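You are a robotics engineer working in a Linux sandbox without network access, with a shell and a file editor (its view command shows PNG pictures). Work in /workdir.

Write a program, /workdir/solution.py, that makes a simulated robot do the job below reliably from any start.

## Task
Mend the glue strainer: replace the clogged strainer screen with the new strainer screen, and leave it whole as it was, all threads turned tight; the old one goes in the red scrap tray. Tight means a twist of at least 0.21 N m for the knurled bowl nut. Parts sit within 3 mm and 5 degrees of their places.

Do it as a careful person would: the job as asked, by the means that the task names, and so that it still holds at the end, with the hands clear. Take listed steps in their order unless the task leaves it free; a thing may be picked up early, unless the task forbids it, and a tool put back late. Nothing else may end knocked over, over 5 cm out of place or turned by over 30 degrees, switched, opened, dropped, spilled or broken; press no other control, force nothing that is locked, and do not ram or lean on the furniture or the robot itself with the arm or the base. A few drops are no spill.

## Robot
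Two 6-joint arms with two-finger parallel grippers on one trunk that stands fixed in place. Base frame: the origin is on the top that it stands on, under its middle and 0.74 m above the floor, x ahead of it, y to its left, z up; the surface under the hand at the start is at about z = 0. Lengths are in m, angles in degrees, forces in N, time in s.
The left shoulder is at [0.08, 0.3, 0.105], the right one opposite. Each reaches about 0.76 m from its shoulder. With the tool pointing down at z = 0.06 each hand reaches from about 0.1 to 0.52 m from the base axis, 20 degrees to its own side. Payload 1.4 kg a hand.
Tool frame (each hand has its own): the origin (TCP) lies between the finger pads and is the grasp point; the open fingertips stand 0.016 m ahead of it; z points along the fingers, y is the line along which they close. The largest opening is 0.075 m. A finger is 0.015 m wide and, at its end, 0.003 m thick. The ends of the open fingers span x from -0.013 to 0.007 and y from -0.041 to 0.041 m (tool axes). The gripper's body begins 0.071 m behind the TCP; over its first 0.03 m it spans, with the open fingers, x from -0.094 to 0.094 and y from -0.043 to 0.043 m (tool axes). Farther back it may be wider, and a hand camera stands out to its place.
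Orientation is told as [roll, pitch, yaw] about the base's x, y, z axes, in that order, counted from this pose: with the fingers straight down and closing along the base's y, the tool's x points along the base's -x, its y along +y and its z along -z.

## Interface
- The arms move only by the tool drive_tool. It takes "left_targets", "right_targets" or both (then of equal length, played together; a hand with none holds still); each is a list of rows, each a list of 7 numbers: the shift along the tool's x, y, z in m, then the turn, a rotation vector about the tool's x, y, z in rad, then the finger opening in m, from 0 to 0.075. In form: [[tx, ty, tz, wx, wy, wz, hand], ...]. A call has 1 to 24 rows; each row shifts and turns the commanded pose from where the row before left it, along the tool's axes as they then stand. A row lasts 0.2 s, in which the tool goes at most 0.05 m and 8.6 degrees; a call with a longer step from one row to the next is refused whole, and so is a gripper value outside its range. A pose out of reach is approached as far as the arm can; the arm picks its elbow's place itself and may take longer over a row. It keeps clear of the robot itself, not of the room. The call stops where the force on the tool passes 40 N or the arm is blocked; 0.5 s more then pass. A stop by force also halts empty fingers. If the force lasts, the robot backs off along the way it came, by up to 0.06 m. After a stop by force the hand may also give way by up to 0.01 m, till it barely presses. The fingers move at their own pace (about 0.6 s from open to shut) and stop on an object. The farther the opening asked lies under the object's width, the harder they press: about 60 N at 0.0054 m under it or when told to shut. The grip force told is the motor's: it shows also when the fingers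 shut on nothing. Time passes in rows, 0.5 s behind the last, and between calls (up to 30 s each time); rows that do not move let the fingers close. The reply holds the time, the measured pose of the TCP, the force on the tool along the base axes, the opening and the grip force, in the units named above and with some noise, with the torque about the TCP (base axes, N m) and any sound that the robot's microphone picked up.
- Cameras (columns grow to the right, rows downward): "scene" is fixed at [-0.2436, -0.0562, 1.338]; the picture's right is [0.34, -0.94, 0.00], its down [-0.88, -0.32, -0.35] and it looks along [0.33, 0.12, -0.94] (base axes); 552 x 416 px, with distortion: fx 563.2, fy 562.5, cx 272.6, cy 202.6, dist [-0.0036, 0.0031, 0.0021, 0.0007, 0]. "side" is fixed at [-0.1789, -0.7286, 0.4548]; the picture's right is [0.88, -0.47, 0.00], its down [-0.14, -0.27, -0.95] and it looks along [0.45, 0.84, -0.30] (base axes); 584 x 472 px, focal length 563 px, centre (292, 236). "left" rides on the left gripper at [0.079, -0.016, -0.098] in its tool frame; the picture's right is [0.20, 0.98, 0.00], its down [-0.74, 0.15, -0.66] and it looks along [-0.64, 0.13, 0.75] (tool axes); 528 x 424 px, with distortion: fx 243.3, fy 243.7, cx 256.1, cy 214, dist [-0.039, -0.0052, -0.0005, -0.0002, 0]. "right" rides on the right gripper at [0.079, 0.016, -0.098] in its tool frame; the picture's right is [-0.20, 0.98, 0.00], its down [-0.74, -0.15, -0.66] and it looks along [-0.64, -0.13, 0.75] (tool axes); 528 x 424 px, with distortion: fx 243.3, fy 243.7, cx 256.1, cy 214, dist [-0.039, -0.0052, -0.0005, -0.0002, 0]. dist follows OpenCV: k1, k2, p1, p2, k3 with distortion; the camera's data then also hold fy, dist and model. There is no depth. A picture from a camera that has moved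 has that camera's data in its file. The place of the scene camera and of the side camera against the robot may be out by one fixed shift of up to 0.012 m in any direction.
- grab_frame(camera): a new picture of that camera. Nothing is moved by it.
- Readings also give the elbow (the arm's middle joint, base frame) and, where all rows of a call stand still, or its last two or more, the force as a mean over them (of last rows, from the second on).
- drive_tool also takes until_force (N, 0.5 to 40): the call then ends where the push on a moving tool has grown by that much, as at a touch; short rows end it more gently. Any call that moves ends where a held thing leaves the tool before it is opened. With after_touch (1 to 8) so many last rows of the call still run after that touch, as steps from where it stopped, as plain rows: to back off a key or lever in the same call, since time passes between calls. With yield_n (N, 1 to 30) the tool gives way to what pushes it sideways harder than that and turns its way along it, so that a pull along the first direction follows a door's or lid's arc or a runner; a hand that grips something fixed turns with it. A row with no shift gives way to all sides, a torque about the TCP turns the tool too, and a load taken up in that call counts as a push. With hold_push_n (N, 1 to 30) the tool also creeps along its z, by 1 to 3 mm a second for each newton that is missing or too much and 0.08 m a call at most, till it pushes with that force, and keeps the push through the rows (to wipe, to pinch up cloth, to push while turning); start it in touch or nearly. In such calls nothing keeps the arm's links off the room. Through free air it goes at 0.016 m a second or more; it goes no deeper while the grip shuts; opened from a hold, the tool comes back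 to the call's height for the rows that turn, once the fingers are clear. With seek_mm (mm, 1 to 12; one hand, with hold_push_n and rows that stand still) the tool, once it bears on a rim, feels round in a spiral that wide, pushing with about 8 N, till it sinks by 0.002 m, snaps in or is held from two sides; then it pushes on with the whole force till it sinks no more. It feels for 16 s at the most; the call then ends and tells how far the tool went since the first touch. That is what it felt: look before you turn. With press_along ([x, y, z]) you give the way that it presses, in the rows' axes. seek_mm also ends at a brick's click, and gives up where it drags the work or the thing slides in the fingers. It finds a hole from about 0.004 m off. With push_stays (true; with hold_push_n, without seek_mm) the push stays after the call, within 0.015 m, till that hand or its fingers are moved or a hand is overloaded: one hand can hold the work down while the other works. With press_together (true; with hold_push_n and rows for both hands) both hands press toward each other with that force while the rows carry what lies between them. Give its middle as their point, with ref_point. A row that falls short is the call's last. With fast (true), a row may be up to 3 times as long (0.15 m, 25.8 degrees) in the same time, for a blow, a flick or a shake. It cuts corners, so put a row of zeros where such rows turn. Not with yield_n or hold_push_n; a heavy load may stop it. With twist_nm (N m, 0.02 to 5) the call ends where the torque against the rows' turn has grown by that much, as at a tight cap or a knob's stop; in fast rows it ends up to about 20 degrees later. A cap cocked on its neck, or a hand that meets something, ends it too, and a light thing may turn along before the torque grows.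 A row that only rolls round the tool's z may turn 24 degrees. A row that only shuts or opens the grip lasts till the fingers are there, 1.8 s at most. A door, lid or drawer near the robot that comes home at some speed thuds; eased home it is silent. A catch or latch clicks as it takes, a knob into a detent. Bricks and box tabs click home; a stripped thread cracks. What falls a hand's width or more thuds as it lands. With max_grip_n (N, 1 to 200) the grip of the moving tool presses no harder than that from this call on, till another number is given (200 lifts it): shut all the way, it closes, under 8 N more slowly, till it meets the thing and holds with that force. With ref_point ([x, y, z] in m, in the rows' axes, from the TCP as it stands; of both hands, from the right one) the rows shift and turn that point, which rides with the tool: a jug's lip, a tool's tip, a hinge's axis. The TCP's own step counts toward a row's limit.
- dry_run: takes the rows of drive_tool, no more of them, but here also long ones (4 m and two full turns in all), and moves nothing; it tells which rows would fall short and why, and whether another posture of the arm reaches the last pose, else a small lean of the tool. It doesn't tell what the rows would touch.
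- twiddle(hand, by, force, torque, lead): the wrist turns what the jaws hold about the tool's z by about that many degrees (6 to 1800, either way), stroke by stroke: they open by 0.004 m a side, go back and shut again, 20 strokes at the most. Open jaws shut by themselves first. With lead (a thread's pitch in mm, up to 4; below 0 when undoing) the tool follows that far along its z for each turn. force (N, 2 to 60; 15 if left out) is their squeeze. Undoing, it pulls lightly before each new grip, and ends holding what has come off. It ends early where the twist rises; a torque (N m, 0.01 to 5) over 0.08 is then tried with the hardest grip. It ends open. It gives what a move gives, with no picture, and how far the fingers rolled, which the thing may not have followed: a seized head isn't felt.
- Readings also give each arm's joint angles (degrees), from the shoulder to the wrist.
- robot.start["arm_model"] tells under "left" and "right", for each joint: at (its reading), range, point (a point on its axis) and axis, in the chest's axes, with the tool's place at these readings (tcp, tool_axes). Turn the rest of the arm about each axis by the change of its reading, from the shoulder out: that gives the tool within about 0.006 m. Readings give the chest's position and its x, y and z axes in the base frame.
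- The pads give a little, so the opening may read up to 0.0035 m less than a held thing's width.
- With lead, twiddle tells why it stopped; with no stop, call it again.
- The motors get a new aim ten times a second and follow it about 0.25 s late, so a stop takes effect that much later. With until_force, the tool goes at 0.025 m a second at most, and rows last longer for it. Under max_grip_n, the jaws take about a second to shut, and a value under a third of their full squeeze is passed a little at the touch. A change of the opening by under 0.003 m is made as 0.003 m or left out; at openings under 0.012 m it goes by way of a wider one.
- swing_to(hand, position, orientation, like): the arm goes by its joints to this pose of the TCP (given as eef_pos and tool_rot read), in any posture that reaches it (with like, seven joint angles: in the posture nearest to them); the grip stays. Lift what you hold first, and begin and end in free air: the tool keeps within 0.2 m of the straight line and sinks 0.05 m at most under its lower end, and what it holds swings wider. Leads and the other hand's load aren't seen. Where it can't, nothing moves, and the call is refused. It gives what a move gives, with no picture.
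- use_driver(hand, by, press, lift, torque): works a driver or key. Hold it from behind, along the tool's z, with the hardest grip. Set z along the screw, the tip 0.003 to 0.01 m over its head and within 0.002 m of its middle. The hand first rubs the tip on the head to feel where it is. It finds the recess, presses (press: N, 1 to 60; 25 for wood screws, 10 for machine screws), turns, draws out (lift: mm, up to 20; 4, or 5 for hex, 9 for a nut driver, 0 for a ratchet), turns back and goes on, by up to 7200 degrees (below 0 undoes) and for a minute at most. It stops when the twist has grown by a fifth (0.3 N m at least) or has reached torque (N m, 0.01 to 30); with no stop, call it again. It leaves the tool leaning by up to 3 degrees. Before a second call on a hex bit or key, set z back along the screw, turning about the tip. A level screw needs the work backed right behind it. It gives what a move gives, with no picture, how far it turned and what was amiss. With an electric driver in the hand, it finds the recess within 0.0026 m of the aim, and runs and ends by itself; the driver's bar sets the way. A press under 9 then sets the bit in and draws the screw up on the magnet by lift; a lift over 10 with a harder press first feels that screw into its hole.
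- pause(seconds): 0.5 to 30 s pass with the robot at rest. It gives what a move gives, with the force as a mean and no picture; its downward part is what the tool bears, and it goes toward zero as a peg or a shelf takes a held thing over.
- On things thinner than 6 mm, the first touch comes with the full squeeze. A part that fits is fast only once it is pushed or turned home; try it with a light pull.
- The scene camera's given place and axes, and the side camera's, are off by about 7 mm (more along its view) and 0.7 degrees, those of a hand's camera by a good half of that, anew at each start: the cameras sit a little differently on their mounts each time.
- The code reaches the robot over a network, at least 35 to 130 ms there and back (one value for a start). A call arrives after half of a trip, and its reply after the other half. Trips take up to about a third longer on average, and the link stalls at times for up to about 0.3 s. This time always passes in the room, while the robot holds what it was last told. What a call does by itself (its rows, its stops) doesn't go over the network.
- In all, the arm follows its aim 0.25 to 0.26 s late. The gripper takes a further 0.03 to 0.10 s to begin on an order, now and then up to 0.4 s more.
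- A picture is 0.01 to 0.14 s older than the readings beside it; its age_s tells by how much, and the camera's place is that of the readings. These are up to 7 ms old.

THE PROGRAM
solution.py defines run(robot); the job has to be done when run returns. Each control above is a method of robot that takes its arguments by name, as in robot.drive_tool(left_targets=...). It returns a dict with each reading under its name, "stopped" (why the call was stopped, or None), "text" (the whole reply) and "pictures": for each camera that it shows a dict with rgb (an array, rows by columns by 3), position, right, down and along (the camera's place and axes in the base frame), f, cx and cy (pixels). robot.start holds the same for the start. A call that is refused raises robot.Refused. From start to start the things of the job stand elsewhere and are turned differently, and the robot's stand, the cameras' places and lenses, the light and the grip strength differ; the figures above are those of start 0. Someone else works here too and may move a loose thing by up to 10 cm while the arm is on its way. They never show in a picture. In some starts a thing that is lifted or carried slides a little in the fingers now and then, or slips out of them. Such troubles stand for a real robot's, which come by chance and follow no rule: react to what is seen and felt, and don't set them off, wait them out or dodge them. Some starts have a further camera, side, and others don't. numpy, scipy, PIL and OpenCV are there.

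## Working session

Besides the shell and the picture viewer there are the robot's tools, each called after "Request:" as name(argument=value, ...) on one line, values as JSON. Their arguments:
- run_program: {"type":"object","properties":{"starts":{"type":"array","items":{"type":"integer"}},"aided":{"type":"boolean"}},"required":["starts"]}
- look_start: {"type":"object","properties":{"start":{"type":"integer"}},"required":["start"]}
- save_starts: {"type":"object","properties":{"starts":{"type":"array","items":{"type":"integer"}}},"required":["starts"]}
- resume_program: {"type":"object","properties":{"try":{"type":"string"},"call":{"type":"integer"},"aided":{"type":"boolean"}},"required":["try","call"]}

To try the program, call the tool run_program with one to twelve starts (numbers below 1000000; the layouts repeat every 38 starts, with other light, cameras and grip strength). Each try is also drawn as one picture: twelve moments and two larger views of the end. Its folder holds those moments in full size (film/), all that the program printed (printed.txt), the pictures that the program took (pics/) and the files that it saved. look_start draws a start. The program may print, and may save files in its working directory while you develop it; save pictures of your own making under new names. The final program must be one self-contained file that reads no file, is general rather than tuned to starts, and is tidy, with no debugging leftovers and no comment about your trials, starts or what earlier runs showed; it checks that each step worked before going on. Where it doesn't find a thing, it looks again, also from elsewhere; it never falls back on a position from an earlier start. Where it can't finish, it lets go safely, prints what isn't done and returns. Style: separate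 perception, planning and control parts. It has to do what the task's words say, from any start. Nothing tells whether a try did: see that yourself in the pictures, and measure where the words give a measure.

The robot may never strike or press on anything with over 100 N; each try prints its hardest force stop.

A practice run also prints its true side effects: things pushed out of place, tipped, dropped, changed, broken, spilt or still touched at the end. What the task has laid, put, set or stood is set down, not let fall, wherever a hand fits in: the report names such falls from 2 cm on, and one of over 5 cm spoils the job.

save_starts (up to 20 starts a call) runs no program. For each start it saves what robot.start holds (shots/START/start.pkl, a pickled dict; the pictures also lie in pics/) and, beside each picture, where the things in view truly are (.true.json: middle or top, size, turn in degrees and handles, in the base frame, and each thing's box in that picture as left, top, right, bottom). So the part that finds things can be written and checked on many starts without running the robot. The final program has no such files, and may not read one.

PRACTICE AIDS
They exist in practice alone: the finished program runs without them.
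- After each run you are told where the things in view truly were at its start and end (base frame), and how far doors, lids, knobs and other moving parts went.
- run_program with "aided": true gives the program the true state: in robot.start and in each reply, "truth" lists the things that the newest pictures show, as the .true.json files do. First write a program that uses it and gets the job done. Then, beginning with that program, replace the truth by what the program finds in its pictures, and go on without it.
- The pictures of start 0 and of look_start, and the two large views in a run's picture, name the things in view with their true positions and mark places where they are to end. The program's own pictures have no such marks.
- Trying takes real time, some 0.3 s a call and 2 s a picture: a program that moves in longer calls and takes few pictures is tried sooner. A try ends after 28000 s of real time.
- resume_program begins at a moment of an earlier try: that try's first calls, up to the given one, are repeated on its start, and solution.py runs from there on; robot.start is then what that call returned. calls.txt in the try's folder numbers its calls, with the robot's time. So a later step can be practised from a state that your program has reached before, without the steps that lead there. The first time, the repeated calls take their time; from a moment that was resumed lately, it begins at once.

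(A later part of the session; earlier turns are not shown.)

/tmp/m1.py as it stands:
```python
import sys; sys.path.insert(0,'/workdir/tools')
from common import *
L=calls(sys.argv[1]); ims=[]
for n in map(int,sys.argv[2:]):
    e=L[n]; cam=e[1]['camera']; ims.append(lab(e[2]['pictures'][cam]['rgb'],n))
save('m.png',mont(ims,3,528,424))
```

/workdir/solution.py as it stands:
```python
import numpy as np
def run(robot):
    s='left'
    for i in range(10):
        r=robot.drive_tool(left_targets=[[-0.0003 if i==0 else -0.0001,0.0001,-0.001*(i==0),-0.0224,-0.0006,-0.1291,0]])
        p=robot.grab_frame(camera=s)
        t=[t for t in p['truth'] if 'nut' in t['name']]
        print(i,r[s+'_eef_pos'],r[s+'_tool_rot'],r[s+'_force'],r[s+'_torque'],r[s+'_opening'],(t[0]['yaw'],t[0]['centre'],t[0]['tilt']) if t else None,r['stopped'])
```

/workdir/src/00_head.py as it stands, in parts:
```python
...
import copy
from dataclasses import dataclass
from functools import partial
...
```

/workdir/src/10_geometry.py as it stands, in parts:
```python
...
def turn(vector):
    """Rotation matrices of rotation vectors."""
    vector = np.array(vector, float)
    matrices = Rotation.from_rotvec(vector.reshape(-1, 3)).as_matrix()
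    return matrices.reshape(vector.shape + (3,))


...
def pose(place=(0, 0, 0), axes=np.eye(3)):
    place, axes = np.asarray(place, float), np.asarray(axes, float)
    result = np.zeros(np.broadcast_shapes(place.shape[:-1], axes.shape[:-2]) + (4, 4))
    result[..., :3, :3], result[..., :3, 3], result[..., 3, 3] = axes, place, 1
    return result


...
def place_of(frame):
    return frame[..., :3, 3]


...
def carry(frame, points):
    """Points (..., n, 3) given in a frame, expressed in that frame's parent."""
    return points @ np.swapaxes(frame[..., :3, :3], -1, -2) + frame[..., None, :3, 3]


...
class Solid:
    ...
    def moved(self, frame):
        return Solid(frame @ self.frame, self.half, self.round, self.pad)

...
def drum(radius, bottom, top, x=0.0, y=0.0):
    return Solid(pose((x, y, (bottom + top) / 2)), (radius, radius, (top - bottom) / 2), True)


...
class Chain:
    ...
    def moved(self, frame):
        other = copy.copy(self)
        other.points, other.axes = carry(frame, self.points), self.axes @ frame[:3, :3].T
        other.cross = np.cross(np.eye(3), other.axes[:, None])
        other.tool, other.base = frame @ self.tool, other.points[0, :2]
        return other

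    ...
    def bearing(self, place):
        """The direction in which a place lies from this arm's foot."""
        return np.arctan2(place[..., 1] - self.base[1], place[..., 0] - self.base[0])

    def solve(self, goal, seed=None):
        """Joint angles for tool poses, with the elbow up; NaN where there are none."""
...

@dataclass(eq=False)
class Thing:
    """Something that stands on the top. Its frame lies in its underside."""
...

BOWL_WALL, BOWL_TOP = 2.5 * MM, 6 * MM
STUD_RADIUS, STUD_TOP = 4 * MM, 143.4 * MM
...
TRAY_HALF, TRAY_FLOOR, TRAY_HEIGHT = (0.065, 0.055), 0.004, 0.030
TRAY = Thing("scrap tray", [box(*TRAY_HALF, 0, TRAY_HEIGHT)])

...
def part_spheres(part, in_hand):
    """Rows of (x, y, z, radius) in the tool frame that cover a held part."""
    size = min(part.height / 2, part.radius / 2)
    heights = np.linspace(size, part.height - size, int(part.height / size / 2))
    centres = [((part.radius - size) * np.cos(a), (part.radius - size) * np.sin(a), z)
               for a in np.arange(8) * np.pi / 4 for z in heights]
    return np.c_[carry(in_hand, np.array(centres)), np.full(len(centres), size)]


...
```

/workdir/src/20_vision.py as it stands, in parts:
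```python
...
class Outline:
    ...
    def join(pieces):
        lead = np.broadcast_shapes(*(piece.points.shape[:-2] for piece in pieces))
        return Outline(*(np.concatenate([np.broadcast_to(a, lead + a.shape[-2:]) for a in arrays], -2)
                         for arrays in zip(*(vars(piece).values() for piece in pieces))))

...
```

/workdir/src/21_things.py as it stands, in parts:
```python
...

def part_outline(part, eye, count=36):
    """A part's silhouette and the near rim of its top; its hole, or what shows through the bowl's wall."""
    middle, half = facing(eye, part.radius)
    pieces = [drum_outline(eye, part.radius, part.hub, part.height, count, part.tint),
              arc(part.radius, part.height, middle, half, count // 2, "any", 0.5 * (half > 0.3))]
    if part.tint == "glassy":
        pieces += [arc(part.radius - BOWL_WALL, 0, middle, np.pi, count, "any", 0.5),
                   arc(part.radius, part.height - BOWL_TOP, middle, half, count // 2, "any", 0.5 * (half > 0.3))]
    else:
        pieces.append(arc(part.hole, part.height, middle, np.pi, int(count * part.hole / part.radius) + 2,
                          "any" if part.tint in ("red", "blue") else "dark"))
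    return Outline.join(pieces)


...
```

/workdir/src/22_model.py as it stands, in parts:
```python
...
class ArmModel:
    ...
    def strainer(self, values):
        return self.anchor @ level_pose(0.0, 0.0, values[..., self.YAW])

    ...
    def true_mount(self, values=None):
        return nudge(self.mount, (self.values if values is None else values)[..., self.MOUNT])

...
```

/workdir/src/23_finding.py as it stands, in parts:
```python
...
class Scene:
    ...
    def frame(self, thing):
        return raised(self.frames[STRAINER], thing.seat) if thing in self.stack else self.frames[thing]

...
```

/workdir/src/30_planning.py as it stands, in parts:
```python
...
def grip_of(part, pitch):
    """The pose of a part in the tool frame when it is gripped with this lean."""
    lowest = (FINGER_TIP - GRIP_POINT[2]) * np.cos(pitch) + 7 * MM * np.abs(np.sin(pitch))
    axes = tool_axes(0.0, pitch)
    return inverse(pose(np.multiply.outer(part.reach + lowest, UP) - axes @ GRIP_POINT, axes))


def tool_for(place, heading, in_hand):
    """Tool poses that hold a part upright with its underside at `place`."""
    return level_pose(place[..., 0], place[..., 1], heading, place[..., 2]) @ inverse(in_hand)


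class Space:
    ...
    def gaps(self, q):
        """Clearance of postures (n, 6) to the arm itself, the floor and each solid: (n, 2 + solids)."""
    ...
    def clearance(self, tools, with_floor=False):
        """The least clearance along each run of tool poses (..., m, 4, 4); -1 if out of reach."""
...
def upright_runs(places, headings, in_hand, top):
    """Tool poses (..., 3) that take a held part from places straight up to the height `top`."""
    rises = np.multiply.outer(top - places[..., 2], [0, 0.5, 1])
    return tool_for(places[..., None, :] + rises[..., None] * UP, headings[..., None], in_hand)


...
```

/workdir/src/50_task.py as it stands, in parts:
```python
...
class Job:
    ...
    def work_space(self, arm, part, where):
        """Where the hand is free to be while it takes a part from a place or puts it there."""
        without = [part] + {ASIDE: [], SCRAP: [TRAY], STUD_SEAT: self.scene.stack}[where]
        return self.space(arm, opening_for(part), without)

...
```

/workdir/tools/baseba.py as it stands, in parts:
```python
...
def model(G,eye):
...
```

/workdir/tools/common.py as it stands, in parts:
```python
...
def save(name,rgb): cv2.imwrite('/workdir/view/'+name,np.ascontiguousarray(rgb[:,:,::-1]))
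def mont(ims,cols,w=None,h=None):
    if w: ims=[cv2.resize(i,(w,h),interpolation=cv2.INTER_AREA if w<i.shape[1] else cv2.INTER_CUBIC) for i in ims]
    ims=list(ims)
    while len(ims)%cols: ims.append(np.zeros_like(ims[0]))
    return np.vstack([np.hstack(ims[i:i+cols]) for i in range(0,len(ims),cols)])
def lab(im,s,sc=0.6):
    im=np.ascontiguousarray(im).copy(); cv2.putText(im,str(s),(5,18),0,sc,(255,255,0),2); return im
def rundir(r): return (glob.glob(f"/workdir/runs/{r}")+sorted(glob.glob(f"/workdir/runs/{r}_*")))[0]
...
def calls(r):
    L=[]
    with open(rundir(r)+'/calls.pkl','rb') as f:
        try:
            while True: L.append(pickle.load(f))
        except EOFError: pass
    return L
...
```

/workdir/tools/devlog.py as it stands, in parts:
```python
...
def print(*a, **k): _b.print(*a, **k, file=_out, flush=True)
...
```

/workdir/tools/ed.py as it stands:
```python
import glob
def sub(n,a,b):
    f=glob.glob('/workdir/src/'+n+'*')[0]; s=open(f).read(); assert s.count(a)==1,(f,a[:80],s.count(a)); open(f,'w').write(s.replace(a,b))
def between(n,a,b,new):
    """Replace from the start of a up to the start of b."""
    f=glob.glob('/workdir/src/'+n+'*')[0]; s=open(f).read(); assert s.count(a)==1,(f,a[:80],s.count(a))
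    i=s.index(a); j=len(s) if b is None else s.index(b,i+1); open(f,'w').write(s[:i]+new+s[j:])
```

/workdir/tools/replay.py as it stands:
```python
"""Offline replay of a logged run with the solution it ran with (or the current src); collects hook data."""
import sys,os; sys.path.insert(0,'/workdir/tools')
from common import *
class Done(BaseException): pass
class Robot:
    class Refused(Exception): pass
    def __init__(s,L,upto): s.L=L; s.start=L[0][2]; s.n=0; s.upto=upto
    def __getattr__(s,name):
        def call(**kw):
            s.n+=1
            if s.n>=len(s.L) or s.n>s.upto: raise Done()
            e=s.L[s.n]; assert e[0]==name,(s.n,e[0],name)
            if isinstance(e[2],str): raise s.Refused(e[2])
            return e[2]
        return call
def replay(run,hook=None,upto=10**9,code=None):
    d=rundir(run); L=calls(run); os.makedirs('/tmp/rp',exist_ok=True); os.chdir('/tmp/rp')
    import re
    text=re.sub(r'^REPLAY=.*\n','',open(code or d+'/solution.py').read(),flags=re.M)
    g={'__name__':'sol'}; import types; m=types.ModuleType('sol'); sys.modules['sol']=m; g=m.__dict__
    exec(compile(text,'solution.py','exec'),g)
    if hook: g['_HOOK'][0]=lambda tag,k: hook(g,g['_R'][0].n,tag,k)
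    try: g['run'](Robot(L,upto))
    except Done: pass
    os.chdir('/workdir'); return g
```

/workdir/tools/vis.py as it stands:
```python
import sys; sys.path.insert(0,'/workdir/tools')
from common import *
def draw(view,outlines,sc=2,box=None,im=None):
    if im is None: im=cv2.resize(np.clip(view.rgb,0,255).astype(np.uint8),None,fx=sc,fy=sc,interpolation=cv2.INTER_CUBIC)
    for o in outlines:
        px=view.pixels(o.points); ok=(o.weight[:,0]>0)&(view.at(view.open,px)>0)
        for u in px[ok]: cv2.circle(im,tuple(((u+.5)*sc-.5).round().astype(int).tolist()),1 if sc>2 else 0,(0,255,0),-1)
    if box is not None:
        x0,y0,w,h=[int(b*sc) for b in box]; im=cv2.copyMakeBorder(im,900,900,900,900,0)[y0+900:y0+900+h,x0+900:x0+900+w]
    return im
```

```bash
cd /workdir && python - <<'E'
import sys,re; sys.path.insert(0,'tools')
from common import *
for r in ['012_start4','013_start4','013_start5','014_start2','014_start3','014_start6','014_start12','014_start14']:
    try: L=calls(r)
    except Exception as e: continue
    o=open(rundir(r)+'/out.txt').read().splitlines()
    n=[int(l.split()[0]) for l in o if ' entered ' in l]
    if len(n)<5: continue
    n=n[-1]; s='left' if 'left_targets' in L[n][1] else 'right'; print(r)
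    for i in range(n,n+12):
        e=L[i]
        if e[0]!='drive_tool' or len(e[1][s+'_targets'])<3: continue
        t=[t for t in e[2].get('truth',[]) if 'nut' in t['name']]
        print('  ',i,len(e[1][s+'_targets']),e[2][s+'_tool_rot'][2],e[2][s+'_force'],e[2][s+'_torque'],e[2][s+'_opening'],(t[0]['yaw'],t[0]['centre']) if t else None,e[2]['stopped'])
E
grep 'undo\|pull' runs/014_start10/out.txt | tail -5 | cut -c1-260
```

```text
013_start4
   304 5 -63.1 [0.0, -2.1, 5.8] [0.13, 0.12, -0.02] 0.0306 (55.0, [0.17, 0.15, 0.149]) None
   305 12 23.8 [0.7, 3.2, 0.6] [-0.1, 0.02, -0.69] 0.0304 (58.0, [0.17, 0.15, 0.149]) None
   306 23 -147.9 [-2.0, -0.3, 1.7] [-0.06, -0.1, 0.12] 0.0303 (-113.0, [0.17, 0.15, 0.149]) None
   308 23 27.1 [-0.6, 0.6, -0.3] [-0.04, -0.03, -0.05] 0.0524 (-111.0, [0.17, 0.15, 0.149]) None
   311 23 -147.2 [0.2, 0.4, 1.4] [-0.23, -0.03, 0.02] 0.0307 (74.0, [0.17, 0.15, 0.148]) None
   313 23 27.8 [1.1, 0.1, -0.2] [-0.06, 0.05, -0.05] 0.0517 (74.0, [0.17, 0.15, 0.148]) None
   315 23 -147.4 [1.7, -1.1, 5.3] [0.15, 0.16, 0.09] 0.0309 (-100.0, [0.17, 0.15, 0.148]) None
013_start5
   289 5 -59.1 [-1.3, -3.0, 2.3] [0.45, -0.22, -0.02] 0.0306 (23.0, [0.17, 0.1, 0.149]) None
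   290 12 26.4 [0.4, 0.1, 3.4] [-0.08, -0.06, -0.64] 0.0304 (25.0, [0.17, 0.1, 0.149]) None
   291 23 -143.6 [-1.2, 0.4, 0.8] [0.45, 0.39, 0.07] 0.0304 (-145.0, [0.17, 0.1, 0.149]) None
   293 23 30.3 [-0.3, 0.0, -0.8] [-0.05, -0.01, -0.01] 0.0524 (-143.0, [0.17, 0.1, 0.149]) None
   297 23 -143.7 [-0.6, -3.0, 4.7] [0.27, 0.07, 0.11] 0.0306 (41.0, [0.17, 0.1, 0.148]) None
   299 23 30.7 [-0.3, -0.6, 0.0] [-0.02, 0.0, -0.08] 0.0517 (41.0, [0.17, 0.1, 0.148]) None
014_start2
   280 5 -57.3 [0.0, 0.7, 3.4] [0.07, 0.1, -0.02] 0.0305 (-29.0, [0.17, 0.15, 0.149]) None
   281 11 19.1 [-2.3, 1.1, 1.9] [-0.2, -0.11, -0.54] 0.0311 (-26.0, [0.17, 0.15, 0.149]) None
   282 22 -142.0 [-0.3, -1.7, 4.0] [0.09, -0.11, 0.08] 0.0311 (174.0, [0.17, 0.15, 0.149]) None
   284 22 22.9 [-1.1, 1.0, -1.8] [-0.01, 0.0, 0.0] 0.0521 (174.0, [0.17, 0.15, 0.149]) None
   287 22 -142.2 [1.5, -2.3, 4.6] [0.44, 0.42, 0.07] 0.0302 (10.0, [0.17, 0.15, 0.148]) None
   289 22 22.8 [-0.7, 0.8, -2.2] [-0.05, 0.0, -0.02] 0.0512 (10.0, [0.17, 0.15, 0.148]) None
   291 22 -142.0 [1.8, 0.8, 2.3] [0.11, 0.28, 0.08] 0.0311 (-154.0, [0.17, 0.15, 0.148]) None
014_start3
   288 5 -71.5 [-1.2, -1.0, 7.1] [0.32, -0.06, 0.02] 0.0304 (-105.0, [0.12, 0.1, 0.149]) None
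   289 10 -1.6 [0.2, 1.4, 1.6] [0.14, -0.07, -0.69] 0.0307 (-103.0, [0.12, 0.1, 0.149]) None
   290 20 -146.2 [0.2, -1.6, 5.4] [0.16, 0.18, 0.07] 0.0307 (114.0, [0.12, 0.1, 0.149]) None
   292 20 2.5 [0.1, -1.2, 0.2] [0.0, 0.02, -0.06] 0.0518 (114.0, [0.12, 0.1, 0.149]) None
   295 20 -145.7 [-2.6, 1.6, -0.1] [-0.07, -0.24, 0.07] 0.0307 (-35.0, [0.12, 0.1, 0.148]) None
   297 20 3.5 [-0.2, -0.2, -0.7] [-0.03, -0.05, -0.04] 0.0518 (-35.0, [0.12, 0.1, 0.148]) None
014_start6
   285 5 69.2 [-0.3, 1.5, 3.9] [-0.15, 0.09, -0.06] 0.031 (-7.0, [0.17, -0.05, 0.149]) None
   286 11 149.8 [-1.7, 2.5, 2.6] [0.06, -0.18, -0.88] 0.0302 (-4.0, [0.17, -0.05, 0.149]) None
   287 24 -24.8 [1.4, 0.9, 3.5] [-0.02, -0.09, 0.08] 0.0302 (-178.0, [0.17, -0.05, 0.149]) None
   289 24 154.2 [0.1, -0.6, -1.3] [0.02, -0.07, -0.02] 0.0522 (-176.0, [0.17, -0.05, 0.149]) None
   292 24 -24.6 [1.5, 3.4, 3.2] [-0.42, 0.12, 0.08] 0.0302 (5.0, [0.17, -0.05, 0.148]) None
   294 24 154.6 [-1.3, -2.3, -1.2] [0.07, -0.04, -0.07] 0.0522 (5.0, [0.17, -0.05, 0.148]) None
   296 24 -24.9 [1.3, 1.8, 4.1] [-0.18, -0.03, 0.1] 0.0305 (-175.0, [0.17, -0.05, 0.148]) None
014_start12
   302 6 -65.8 [1.4, -2.3, 3.9] [0.19, 0.02, -0.02] 0.0308 (-14.0, [0.17, 0.05, 0.149]) None
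   303 9 -0.8 [0.8, 1.7, -0.9] [-0.06, -0.01, -0.67] 0.0308 (-12.0, [0.17, 0.05, 0.149]) None
   304 18 -134.8 [1.1, -0.9, 4.3] [0.21, 0.39, 0.1] 0.0308 (-145.0, [0.17, 0.05, 0.149]) None
   306 18 3.3 [0.0, -0.6, -0.9] [-0.07, 0.01, -0.07] 0.0519 (-145.0, [0.17, 0.05, 0.149]) None
   309 18 -134.3 [-0.9, 0.7, 0.0] [-0.1, -0.15, 0.1] 0.0304 (75.0, [0.17, 0.05, 0.149]) None
   311 18 3.8 [-0.5, 1.6, -1.1] [-0.04, 0.03, -0.04] 0.0524 (75.0, [0.17, 0.05, 0.149]) None
   313 18 -134.1 [-1.1, 0.6, 1.7] [-0.18, -0.03, 0.08] 0.0308 (-64.0, [0.17, 0.05, 0.148]) None
014_start14
   291 5 -60.6 [1.3, -1.6, 4.0] [0.25, 0.13, 0.0] 0.0303 (-29.0, [0.17, 0.1, 0.149]) None
   292 10 8.6 [1.2, -2.7, 2.3] [0.15, 0.05, -0.92] 0.0303 (-27.0, [0.17, 0.1, 0.149]) None
   293 20 -134.3 [-5.1, 2.0, -2.2] [-0.41, -0.63, 0.08] 0.0303 (-168.0, [0.17, 0.1, 0.149]) None
   295 20 14.2 [1.2, -0.2, -1.2] [-0.04, 0.03, -0.01] 0.0514 (-168.0, [0.17, 0.1, 0.149]) None
   298 20 -134.8 [4.7, -3.8, 6.3] [0.3, 0.55, 0.03] 0.0303 (44.0, [0.17, 0.1, 0.148]) None
   300 20 14.1 [0.8, -3.8, 2.5] [0.03, 0.0, -0.03] 0.0522 (43.0, [0.17, 0.1, 0.148]) None
   302 20 -134.9 [0.0, -3.3, 3.2] [0.18, -0.17, 0.08] 0.0303 (-106.0, [0.17, 0.1, 0.148]) None
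 90 205.2   6 undo turns 6.0417 tool [167.6 151.6 161.3] lag [ 0.3  0.9  0.  -0.5] F [ 3.3 -1.8  2.7] M [0.12, 0.19, -0.11] op 0.0304 | load [168.2 150.8 149.9] tilt [-0.2 -0.1] true (array([170., 150., 149.]), -90.0, 0) stop None
 91 206.6   6 pull rise 0.0004 tool [167.7 151.5 161.7] lag [ 0.3  0.7 -8.6 -0.4] F [-0.5  0.9 -8.7] M [-0.15, -0.05, -0.07] op 0.0304 | load [168.1 150.8 150.3] tilt [ 0.6 -1.1] true (array([170., 150., 149.]), -89.0, 0)
 93 210.3   6 undo turns 6.25 tool [167.1 149.6 161.1] lag [ 0.4  1.1 -0.2 -0.3] F [-1.7  3.3 -0.4] M [-0.04, -0.01, -0.02] op 0.0304 | load [168.  150.  149.6] tilt [-0.  -0.4] true (array([170., 150., 150.]), -14.0, 1) stop None
 97 220.2   6 undo turns 6.4583 tool [168.1 151.2 160.7] lag [ 0.8  0.4 -0.6 -0.2] F [-0.6  0.5 -0.2] M [0.01, 0.0, -0.03] op 0.0303 | load [168.5 150.7 149.9] tilt [-0.1 -0.4] true (array([170., 150., 150.]), 63.0, 0) stop None
 98 221.6   6 pull rise 0.0075 tool [168.  151.5 168.2] lag [ 0.6  0.8 -2.  -0. ] F [-0.9  0.5 -1.9] M [-0.02, -0.01, -0.01] op 0.0303 | load [168.3 151.  157.4] tilt [-0.1 -0.4] true (array([170., 150., 157.]), 63.0, 0)
```

```bash
cd /workdir && export OMP_NUM_THREADS=1 && cat > /tmp/a1.py <<'E'
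import sys; sys.path.insert(0,'/workdir/tools')
from replay import *
from vis import draw
S={}
def hook(g,n,tag,k):
    if tag=='look': S['job']=k['job']; S['look']=k
g=replay('014_start0',hook,178); globals().update({k:v for k,v in g.items() if k[0]!='_' and k not in('run','print')})
job=S['job']; part=job.scene.new_screen; place=place_of(job.scene.frames[part])
np.set_printoptions(precision=0,linewidth=250)
for arm in job.arms:
  sp=job.work_space(arm,part,ASIDE); H=np.arange(-180,180,15)*DEG
  print(arm.side,np.degrees(H))
  for p in range(-40,50,10):
    a=sp.chain.bearing(place)+H
    print('%4d'%p,1000*sp.clearance(upright_runs(place[None],a,grip_of(part,p*DEG),0.09)))
E
python /tmp/a1.py; grep '^19[0-4] ' runs/014_start7/out.txt | cut -c1-200;  python /tmp/m1.py 014_start7 190 192
```

```text
left [-180. -165. -150. -135. -120. -105.  -90.  -75.  -60.  -45.  -30.  -15.    0.   15.   30.   45.   60.   75.   90.  105.  120.  135.  150.  165.]
 -40 [-1000. -1000. -1000. -1000. -1000. -1000. -1000. -1000. -1000. -1000. -1000. -1000. -1000. -1000. -1000. -1000. -1000. -1000. -1000. -1000. -1000. -1000. -1000. -1000.]
 -30 [-1000. -1000. -1000. -1000. -1000. -1000. -1000. -1000. -1000. -1000. -1000. -1000. -1000. -1000. -1000. -1000. -1000. -1000. -1000. -1000. -1000. -1000. -1000. -1000.]
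 -20 [-1000. -1000. -1000. -1000. -1000. -1000. -1000. -1000. -1000. -1000. -1000. -1000. -1000. -1000. -1000. -1000. -1000. -1000. -1000. -1000. -1000. -1000. -1000. -1000.]
 -10 [-1000. -1000. -1000. -1000. -1000. -1000. -1000. -1000. -1000. -1000. -1000. -1000. -1000. -1000. -1000. -1000. -1000. -1000. -1000. -1000. -1000. -1000. -1000. -1000.]
   0 [-1000. -1000. -1000. -1000. -1000. -1000. -1000. -1000. -1000. -1000. -1000.   -31.   -27.    -8. -1000. -1000. -1000. -1000. -1000. -1000. -1000. -1000. -1000. -1000.]
  10 [-1000. -1000. -1000. -1000. -1000. -1000. -1000. -1000. -1000.    -3.   -16.   -42.   -38.   -12.     5.    -3. -1000. -1000. -1000. -1000. -1000. -1000. -1000. -1000.]
  20 [-1000. -1000. -1000. -1000. -1000. -1000. -1000. -1000. -1000.   -11.   -12.   -40.   -41.   -13.    -3.   -11. -1000. -1000. -1000. -1000. -1000. -1000. -1000. -1000.]
  30 [-1000. -1000. -1000. -1000. -1000. -1000. -1000. -1000. -1000. -1000.   -17.   -27.   -43.   -14.   -17. -1000. -1000. -1000. -1000. -1000. -1000. -1000. -1000. -1000.]
  40 [-1000. -1000. -1000. -1000. -1000. -1000. -1000. -1000. -1000. -1000. -1000.   -26.   -42.   -26. -1000. -1000. -1000. -1000. -1000. -1000. -1000. -1000. -1000. -1000.]
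right [-180. -165. -150. -135. -120. -105.  -90.  -75.  -60.  -45.  -30.  -15.    0.   15.   30.   45.   60.   75.   90.  105.  120.  135.  150.  165.]
 -40 [-1000. -1000. -1000. -1000.   -12. -1000. -1000. -1000. -1000. -1000. -1000. -1000. -1000. -1000. -1000. -1000. -1000. -1000. -1000. -1000.   -12. -1000. -1000. -1000.]
 -30 [-1000. -1000. -1000. -1000. -1000. -1000. -1000. -1000. -1000. -1000. -1000. -1000. -1000. -1000. -1000. -1000. -1000. -1000. -1000. -1000. -1000. -1000. -1000. -1000.]
 -20 [-1000. -1000. -1000. -1000. -1000. -1000. -1000. -1000. -1000. -1000. -1000. -1000. -1000. -1000. -1000. -1000. -1000. -1000. -1000. -1000. -1000. -1000. -1000. -1000.]
 -10 [-1000. -1000. -1000. -1000. -1000. -1000. -1000. -1000. -1000. -1000. -1000. -1000. -1000. -1000. -1000. -1000. -1000. -1000. -1000. -1000. -1000. -1000. -1000. -1000.]
   0 [-1000. -1000. -1000. -1000. -1000. -1000. -1000. -1000. -1000. -1000. -1000. -1000. -1000. -1000. -1000. -1000. -1000. -1000. -1000. -1000. -1000. -1000. -1000. -1000.]
  10 [-1000. -1000. -1000. -1000. -1000. -1000. -1000. -1000. -1000. -1000. -1000. -1000. -1000. -1000. -1000. -1000. -1000. -1000. -1000. -1000. -1000. -1000. -1000. -1000.]
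  20 [-1000. -1000. -1000. -1000. -1000. -1000. -1000. -1000. -1000. -1000. -1000. -1000. -1000. -1000. -1000. -1000. -1000. -1000. -1000. -1000. -1000. -1000. -1000. -1000.]
  30 [-1000. -1000. -1000. -1000. -1000. -1000. -1000. -1000. -1000. -1000. -1000. -1000. -1000. -1000. -1000. -1000. -1000. -1000. -1000. -1000. -1000. -1000. -1000. -1000.]
  40 [-1000. -1000. -1000. -1000. -1000. -1000. -1000. -1000. -1000.     0.     1.     6.    12.    -2.     4.    12. -1000. -1000. -1000. -1000. -1000. -1000. -1000. -1000.]
190 345.7  18 sight clogged screen n 1 at [13.4  1.2 45.3] col 0.45 sight 0.68 match 0.55 merit 0.91
190 345.7  18 sight clogged screen n 585 at [10.1  1.  51.6] col 0.51 sight 0.70 match 0.46 merit 0.90
190 345.7  18 look tool [307.8  -5.2 131.7] lag [-0.3  0.6 -4.3  0.1] F [-3.4  3.8 -3.2] M [-0.04, -0.06, 0.02] op 0.034 | load [310.2  -6.8 115.6] tilt [-0.2 -0.9] true (array([311.,  -3., 116.]), -9
190 345.7  18 travel left 2 [72.8 48.1 33.5 78.7 88.8 -0.2]
192 348.5  18 sight clogged screen n 1 at [14.   0.6 41.7] col 0.31 sight 0.67 match 0.66 merit 0.85
192 348.5  18 sight clogged screen n 585 at [11.2  1.8 49.1] col 0.57 sight 0.68 match 0.51 merit 0.99
192 348.5  18 look tool [ 194.2 -167.5  137.2] lag [ 0.3  0.1 -0.   0.4] F [ 0.7 -0.7  0.4] M [0.02, 0.0, 0.01] op 0.034 | load [ 194.9 -168.3  117.7] tilt [-4.   8.8] true (array([ 199., -166.,  119.
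192 348.5  18 sight scrap tray n 1521 at [ 195.3 -163.4    3.7] col 0.77 sight 0.54 match 1.00 merit 1.51
192 348.5  19 sight new screen n 169 at [235.6 -78.3  -0.5] col 0.00 sight 0.39 match 0.21 merit 0.13
194 352.5  19 down tool [ 195.4 -164.5   55.8] lag [-0.5  1.   3.1  0.3] F [ 0.7 -5.8  2.8] M [0.08, 0.01, -0.01] op 0.034 | load [ 194.7 -162.4   36.4] tilt [-0.1 -0. ] true (array([ 198., -161.,   3
```

View /workdir/view/m.png

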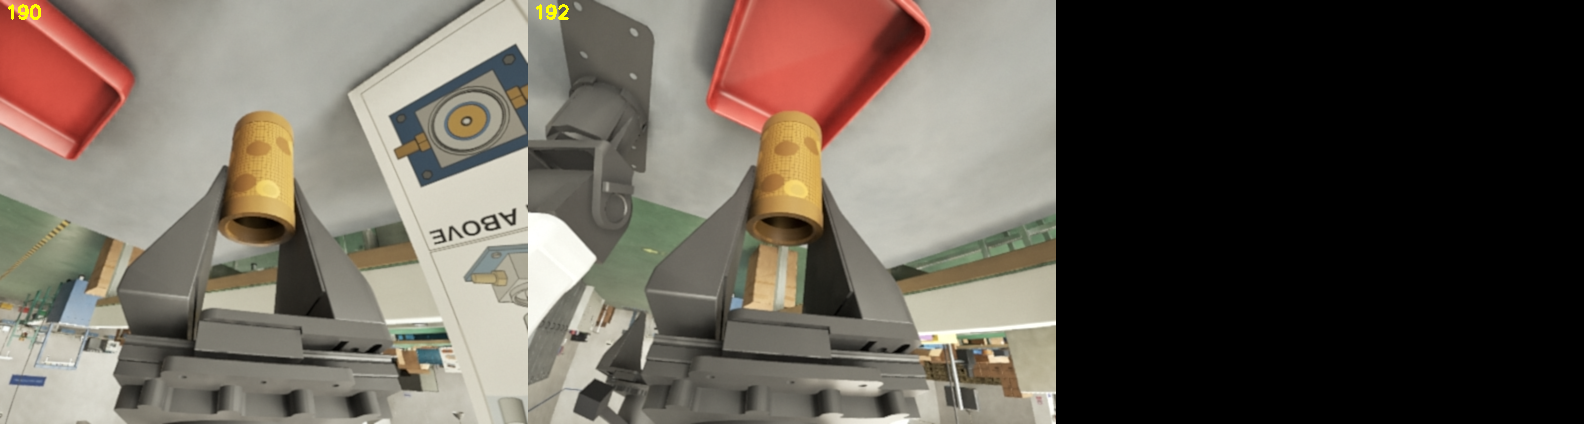

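```bash
cd /workdir && export OMP_NUM_THREADS=1 && cat > /tmp/a2.py <<'E'
import sys; sys.path.insert(0,'/workdir/tools')
from replay import *
from vis import draw
import copy
ims=[]; want=set(map(int,sys.argv[2:]))
def hook(g,n,tag,k):
    if tag=='look' and n in want:
        arm=k['arm']; v=copy.copy(k['view']); v.open=np.ones_like(v.open); v.frame=arm.model.true_mount()
        o=g['part_outline'](arm.load,g['eyes_in'](arm.in_hand,v)).moved(arm.in_hand)
        ims.append(lab(draw(v,[o],3,(180,90,170,180)),n))
replay(sys.argv[1],hook,max(want)+1); save('m.png',mont(ims,3))
E
python /tmp/a2.py 014_start7 171 173 190
```

```text
(no output)
```

View /workdir/view/m.png

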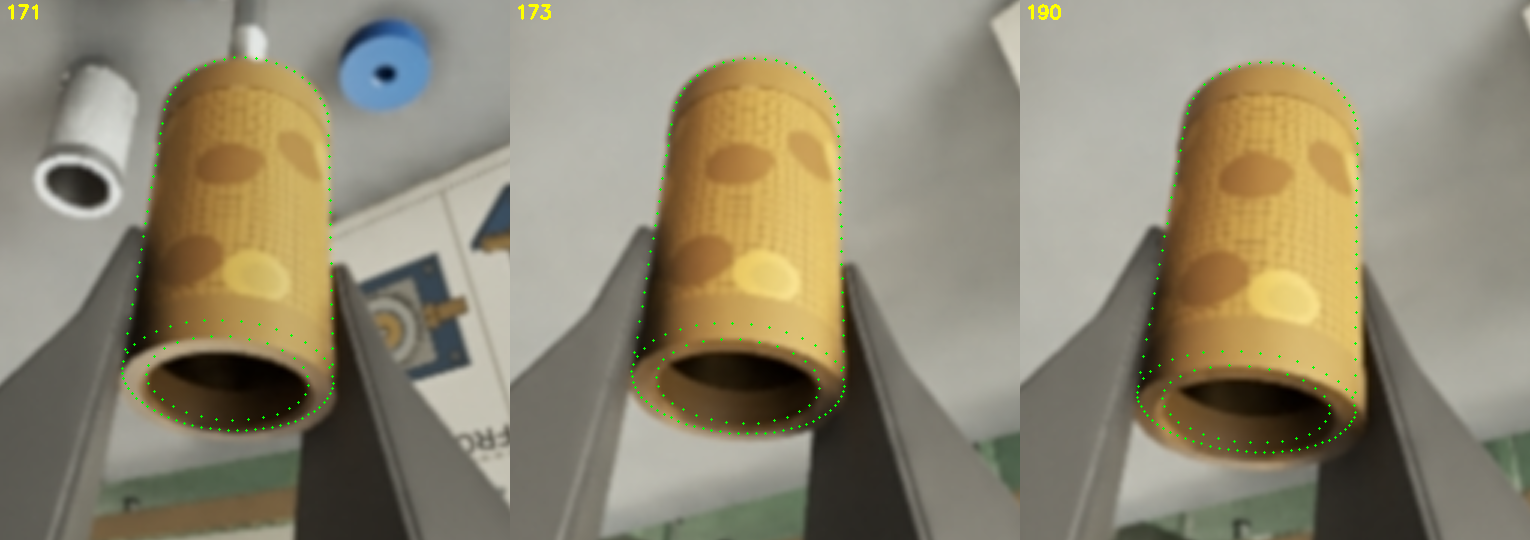

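```bash
cd /workdir && export OMP_NUM_THREADS=1 && cat >> /tmp/a1.py <<'E'
print('----')
arm=job.arms[0]; sp=job.work_space(arm,part,ASIDE); H=np.arange(-90,91,15)*DEG
for h in (0,0.04):
  print(h,np.degrees(H))
  for p in range(-40,30,10):
    a=sp.chain.bearing(place)+H
    T=tool_for(place+h*UP,a,grip_of(part,p*DEG)); q=sp.solve(T); ok=np.isfinite(q).all(1); G=np.delete(sp.gaps(np.nan_to_num(q)),1,axis=1)
    print('%4d'%p,' '.join('%4d/%-2d'%(1000*g.min(),g.argmin()) if o else '   -   ' for g,o in zip(G,ok)))
for p in (-30,-20,-10,0,10): print(p,np.degrees(sp.chain.solve(tool_for(place,sp.chain.bearing(place)+0.3,grip_of(part,p*DEG)))),np.degrees(sp.chain.solve(tool_for(place,sp.chain.bearing(place)+1.3,grip_of(part,p*DEG)))))
print([ (i+1,np.round(place_of(s.frame)*1000).tolist()) for i,s in enumerate(sp.solids)])
E
python /tmp/a1.py | sed -n '/----/,$p'
```

```text
----
0 [-90. -75. -60. -45. -30. -15.   0.  15.  30.  45.  60.  75.  90.]
 -40   -9/11  -14/9   -20/12  -22/12  -20/12  -14/9    -5/11  -10/16  -23/16  -20/16  -17/16    2/10    2/0 
 -30   -2/0    -5/12  -17/12  -30/12  -19/12   -4/11    0/11   -4/16   -9/16   -8/16   -7/16    2/10   -2/0 
 -20   -6/0    -3/12  -15/12  -22/12  -14/12   -6/0    -2/0     4/16    5/10    0/10    0/10    2/0    -7/0 
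 -10  -10/0    -7/12  -19/12  -16/12  -20/12  -18/0   -13/0     0/0     5/10    0/10    0/10   -4/0   -10/0 
   0  -12/0    -9/0    -3/12    0/12  -16/0   -31/0   -26/0    -7/0     4/10    0/10   -3/0    -9/0   -12/0 
  10  -12/0   -14/0   -10/0    -3/0   -16/0   -41/0   -37/0   -11/0     4/10   -3/0   -10/0   -14/0   -13/0 
  20  -12/0   -16/0   -16/0   -11/0   -11/0   -39/0   -40/0   -12/0    -3/0   -11/0   -16/0   -16/0   -12/0 
0.04 [-90. -75. -60. -45. -30. -15.   0.  15.  30.  45.  60.  75.  90.]
 -40    3/0    -7/12    -       -       -       -       -       -       -       -       -      11/16    3/0 
 -30    2/0    -5/12  -15/12  -13/12  -16/12   -3/12   11/0     7/16   13/16   15/0     7/16    9/0     2/0 
 -20    1/0    -3/12  -12/12  -13/12  -11/12    0/12    6/0    15/0    21/0    15/0    11/0     6/0     1/0 
 -10    0/0    -7/12    1/12    2/12   -3/12   -4/0     0/0    11/0    21/0    13/0     7/0     2/0     0/0 
   0   -1/0    -6/12    3/0     9/0    -1/0   -12/0    -9/0     5/0    18/0     9/0     3/0     0/0    -1/0 
  10   -2/0    -3/0    -1/0     5/0    -2/0   -20/0   -17/0     1/0    12/0     5/0    -1/0    -3/0    -2/0 
  20   -2/0    -5/0    -5/0     0/0     0/0   -26/0   -27/0     0/0     6/0     0/0    -5/0    -5/0    -2/0 
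-30 [ 23.   7. 128.  75.  86.   7.] [ -9.  -4. 139.  72.  74.  30.]
-20 [ 23.  -4. 133.  71.  87.   8.] [ -4. -14. 141.  70.  78.  36.]
-10 [ 25. -15. 137.  68.  88.  10.] [  2. -24. 143.  69.  83.  45.]
0 [ 27. -26. 142.  65.  90.  12.] [ 12. -33. 145.  68.  90.  55.]
10 [ 30. -39. 146.  64.  93.  15.] [ 26. -39. 146.  70.  99.  68.]
[(1, [0.0, 0.0, 25.0]), (2, [0.0, 0.0, 38.0]), (3, [-4.0, 0.0, 55.0]), (4, [-90.0, 0.0, 330.0]), (5, [471.0, 85.0, 131.0]), (6, [488.0, 84.0, 3.0]), (7, [521.0, 81.0, 95.0]), (8, [170.0, 150.0, 4.0]), (9, [170.0, 150.0, 21.0]), (10, [170.0, 150.0, 24.0]), (11, [170.0, 150.0, 46.0]), (12, [170.0, 150.0, 93.0]), (13, [195.0, -165.0, 19.0]), (14, [311.0, 146.0, 9.0]), (15, [279.0, 39.0, 8.0]), (16, [297.0, 265.0, 41.0]), (17, [145.0, -5.0, 8.0]), (18, [60.0, -300.0, 32.0]), (19, [65.0, -309.0, 85.0]), (20, [54.0, -289.0, 233.0]), (21, [98.0, -367.0, 391.0]), (22, [175.0, -500.0, 393.0]), (23, [178.0, -505.0, 320.0]), (24, [144.0, -530.0, 207.0]), (25, [216.0, -488.0, 207.0]), (26, [140.0, -439.0, 278.0]), (27, [60.0, 300.0, 4.0]), (28, [60.0, -300.0, 4.0])]
```

```bash
cd /workdir && mkdir -p old && cp -r src old/src_014 && cat > /tmp/e1.py <<'E'
import sys; sys.path.insert(0,'/workdir/tools')
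from ed import *
between('10','@dataclass(eq=False)\nclass Part(Thing):','BOWL_WALL, BOWL_TOP','''STANDING, LYING, FLIPPED = 0.0, np.pi / 2, np.pi       # tilts of a part about its frame's y


@dataclass(eq=False)
class Part:
    """A round part of the strainer. Its frame is level and lies under its middle, however it is tilted."""
    name: str
    radius: float
    height: float
    hole: float         # radius of the hole in its top
    hub: float          # height of a narrower lower end
    seat: float         # height of its underside in the whole strainer
    entry: float        # height of its underside from which on it has to be well centred
    reach: float        # height above its underside down to which the fingertips go
    tint: str           # how it stands out, see TINTS
    squeeze: float      # grip force, N
    pitch: float        # the hand's lean that suits it best
    one_way: bool       # whether its two ends differ
    tilt: float = STANDING

    def lies(self):
        return abs(self.tilt) == LYING

    def top(self):
        return 2 * self.radius if self.lies() else self.height

    def tilted(self, tilt):
        return replace(self, tilt=tilt)

    def shape(self):
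        """Where its underside and its axis are in its frame."""
        axes = turn([0, self.tilt, 0])
        return pose(self.top() / 2 * UP - self.height / 2 * axes[:, 2], axes)

    @property
    def body(self):
        return [drum(self.radius, 0, self.height).moved(self.shape())]


def strainer_parts():
    """The parts on the stud from the bottom up, and the new screen."""
    def part(name, sizes, tint, squeeze, pitch, one_way=False):
        return Part(name, *np.array(sizes) * MM, tint, squeeze, pitch * DEG, one_way)

    stack = [part("clogged screen", (17.4, 62, 13.4, 0, 42, 50, 34), "brass", 25, 20),
             part("retainer", (18.4, 11, 4.8, 0, 104, 144, 1.5), "blue", 35, 10),
             part("bowl", (27.6, 82, 4.8, 0, 42, 66, 50), "glassy", 25, 25, one_way=True),
             part("collar", (12.35, 9, 4.8, 0, 124, 144, 1.5), "red", 35, 10),
             part("nut", (15.9, 18, 4.1, 5, 133, 144, 3), "brass", 60, 10, one_way=True)]
    return stack, part("new screen", (17.4, 62, 13.4, 0, 42, 50, 34), "any", 25, 20)


HUB_RADIUS = 7 * MM
''')
sub('00','from dataclasses import dataclass','from dataclasses import dataclass, replace')
sub('10','''TRAY = Thing("scrap tray", [box(*TRAY_HALF, 0, TRAY_HEIGHT)])''','''TRAY = Thing("scrap tray", [wall for side in (-1, 1) for wall in (
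    box(2 * MM, TRAY_HALF[1], 0, TRAY_HEIGHT, x=side * (TRAY_HALF[0] - 2 * MM)),
    box(TRAY_HALF[0], 2 * MM, 0, TRAY_HEIGHT, y=side * (TRAY_HALF[1] - 2 * MM)))])''')
sub('10','carry(in_hand, np.array(centres))','carry(in_hand @ part.shape(), np.array(centres))')
E
python /tmp/e1.py; python /tmp/m1.py 013_start20 $(python - <<'E'
import sys; sys.path.insert(0,'tools')
from common import *
L=calls('013_start20'); print(*[i for i in range(318,372) if i<len(L) and L[i][0]=='grab_frame' and L[i][1]['camera']=='right'][:9])
E
)
```

```text
(no output)
```

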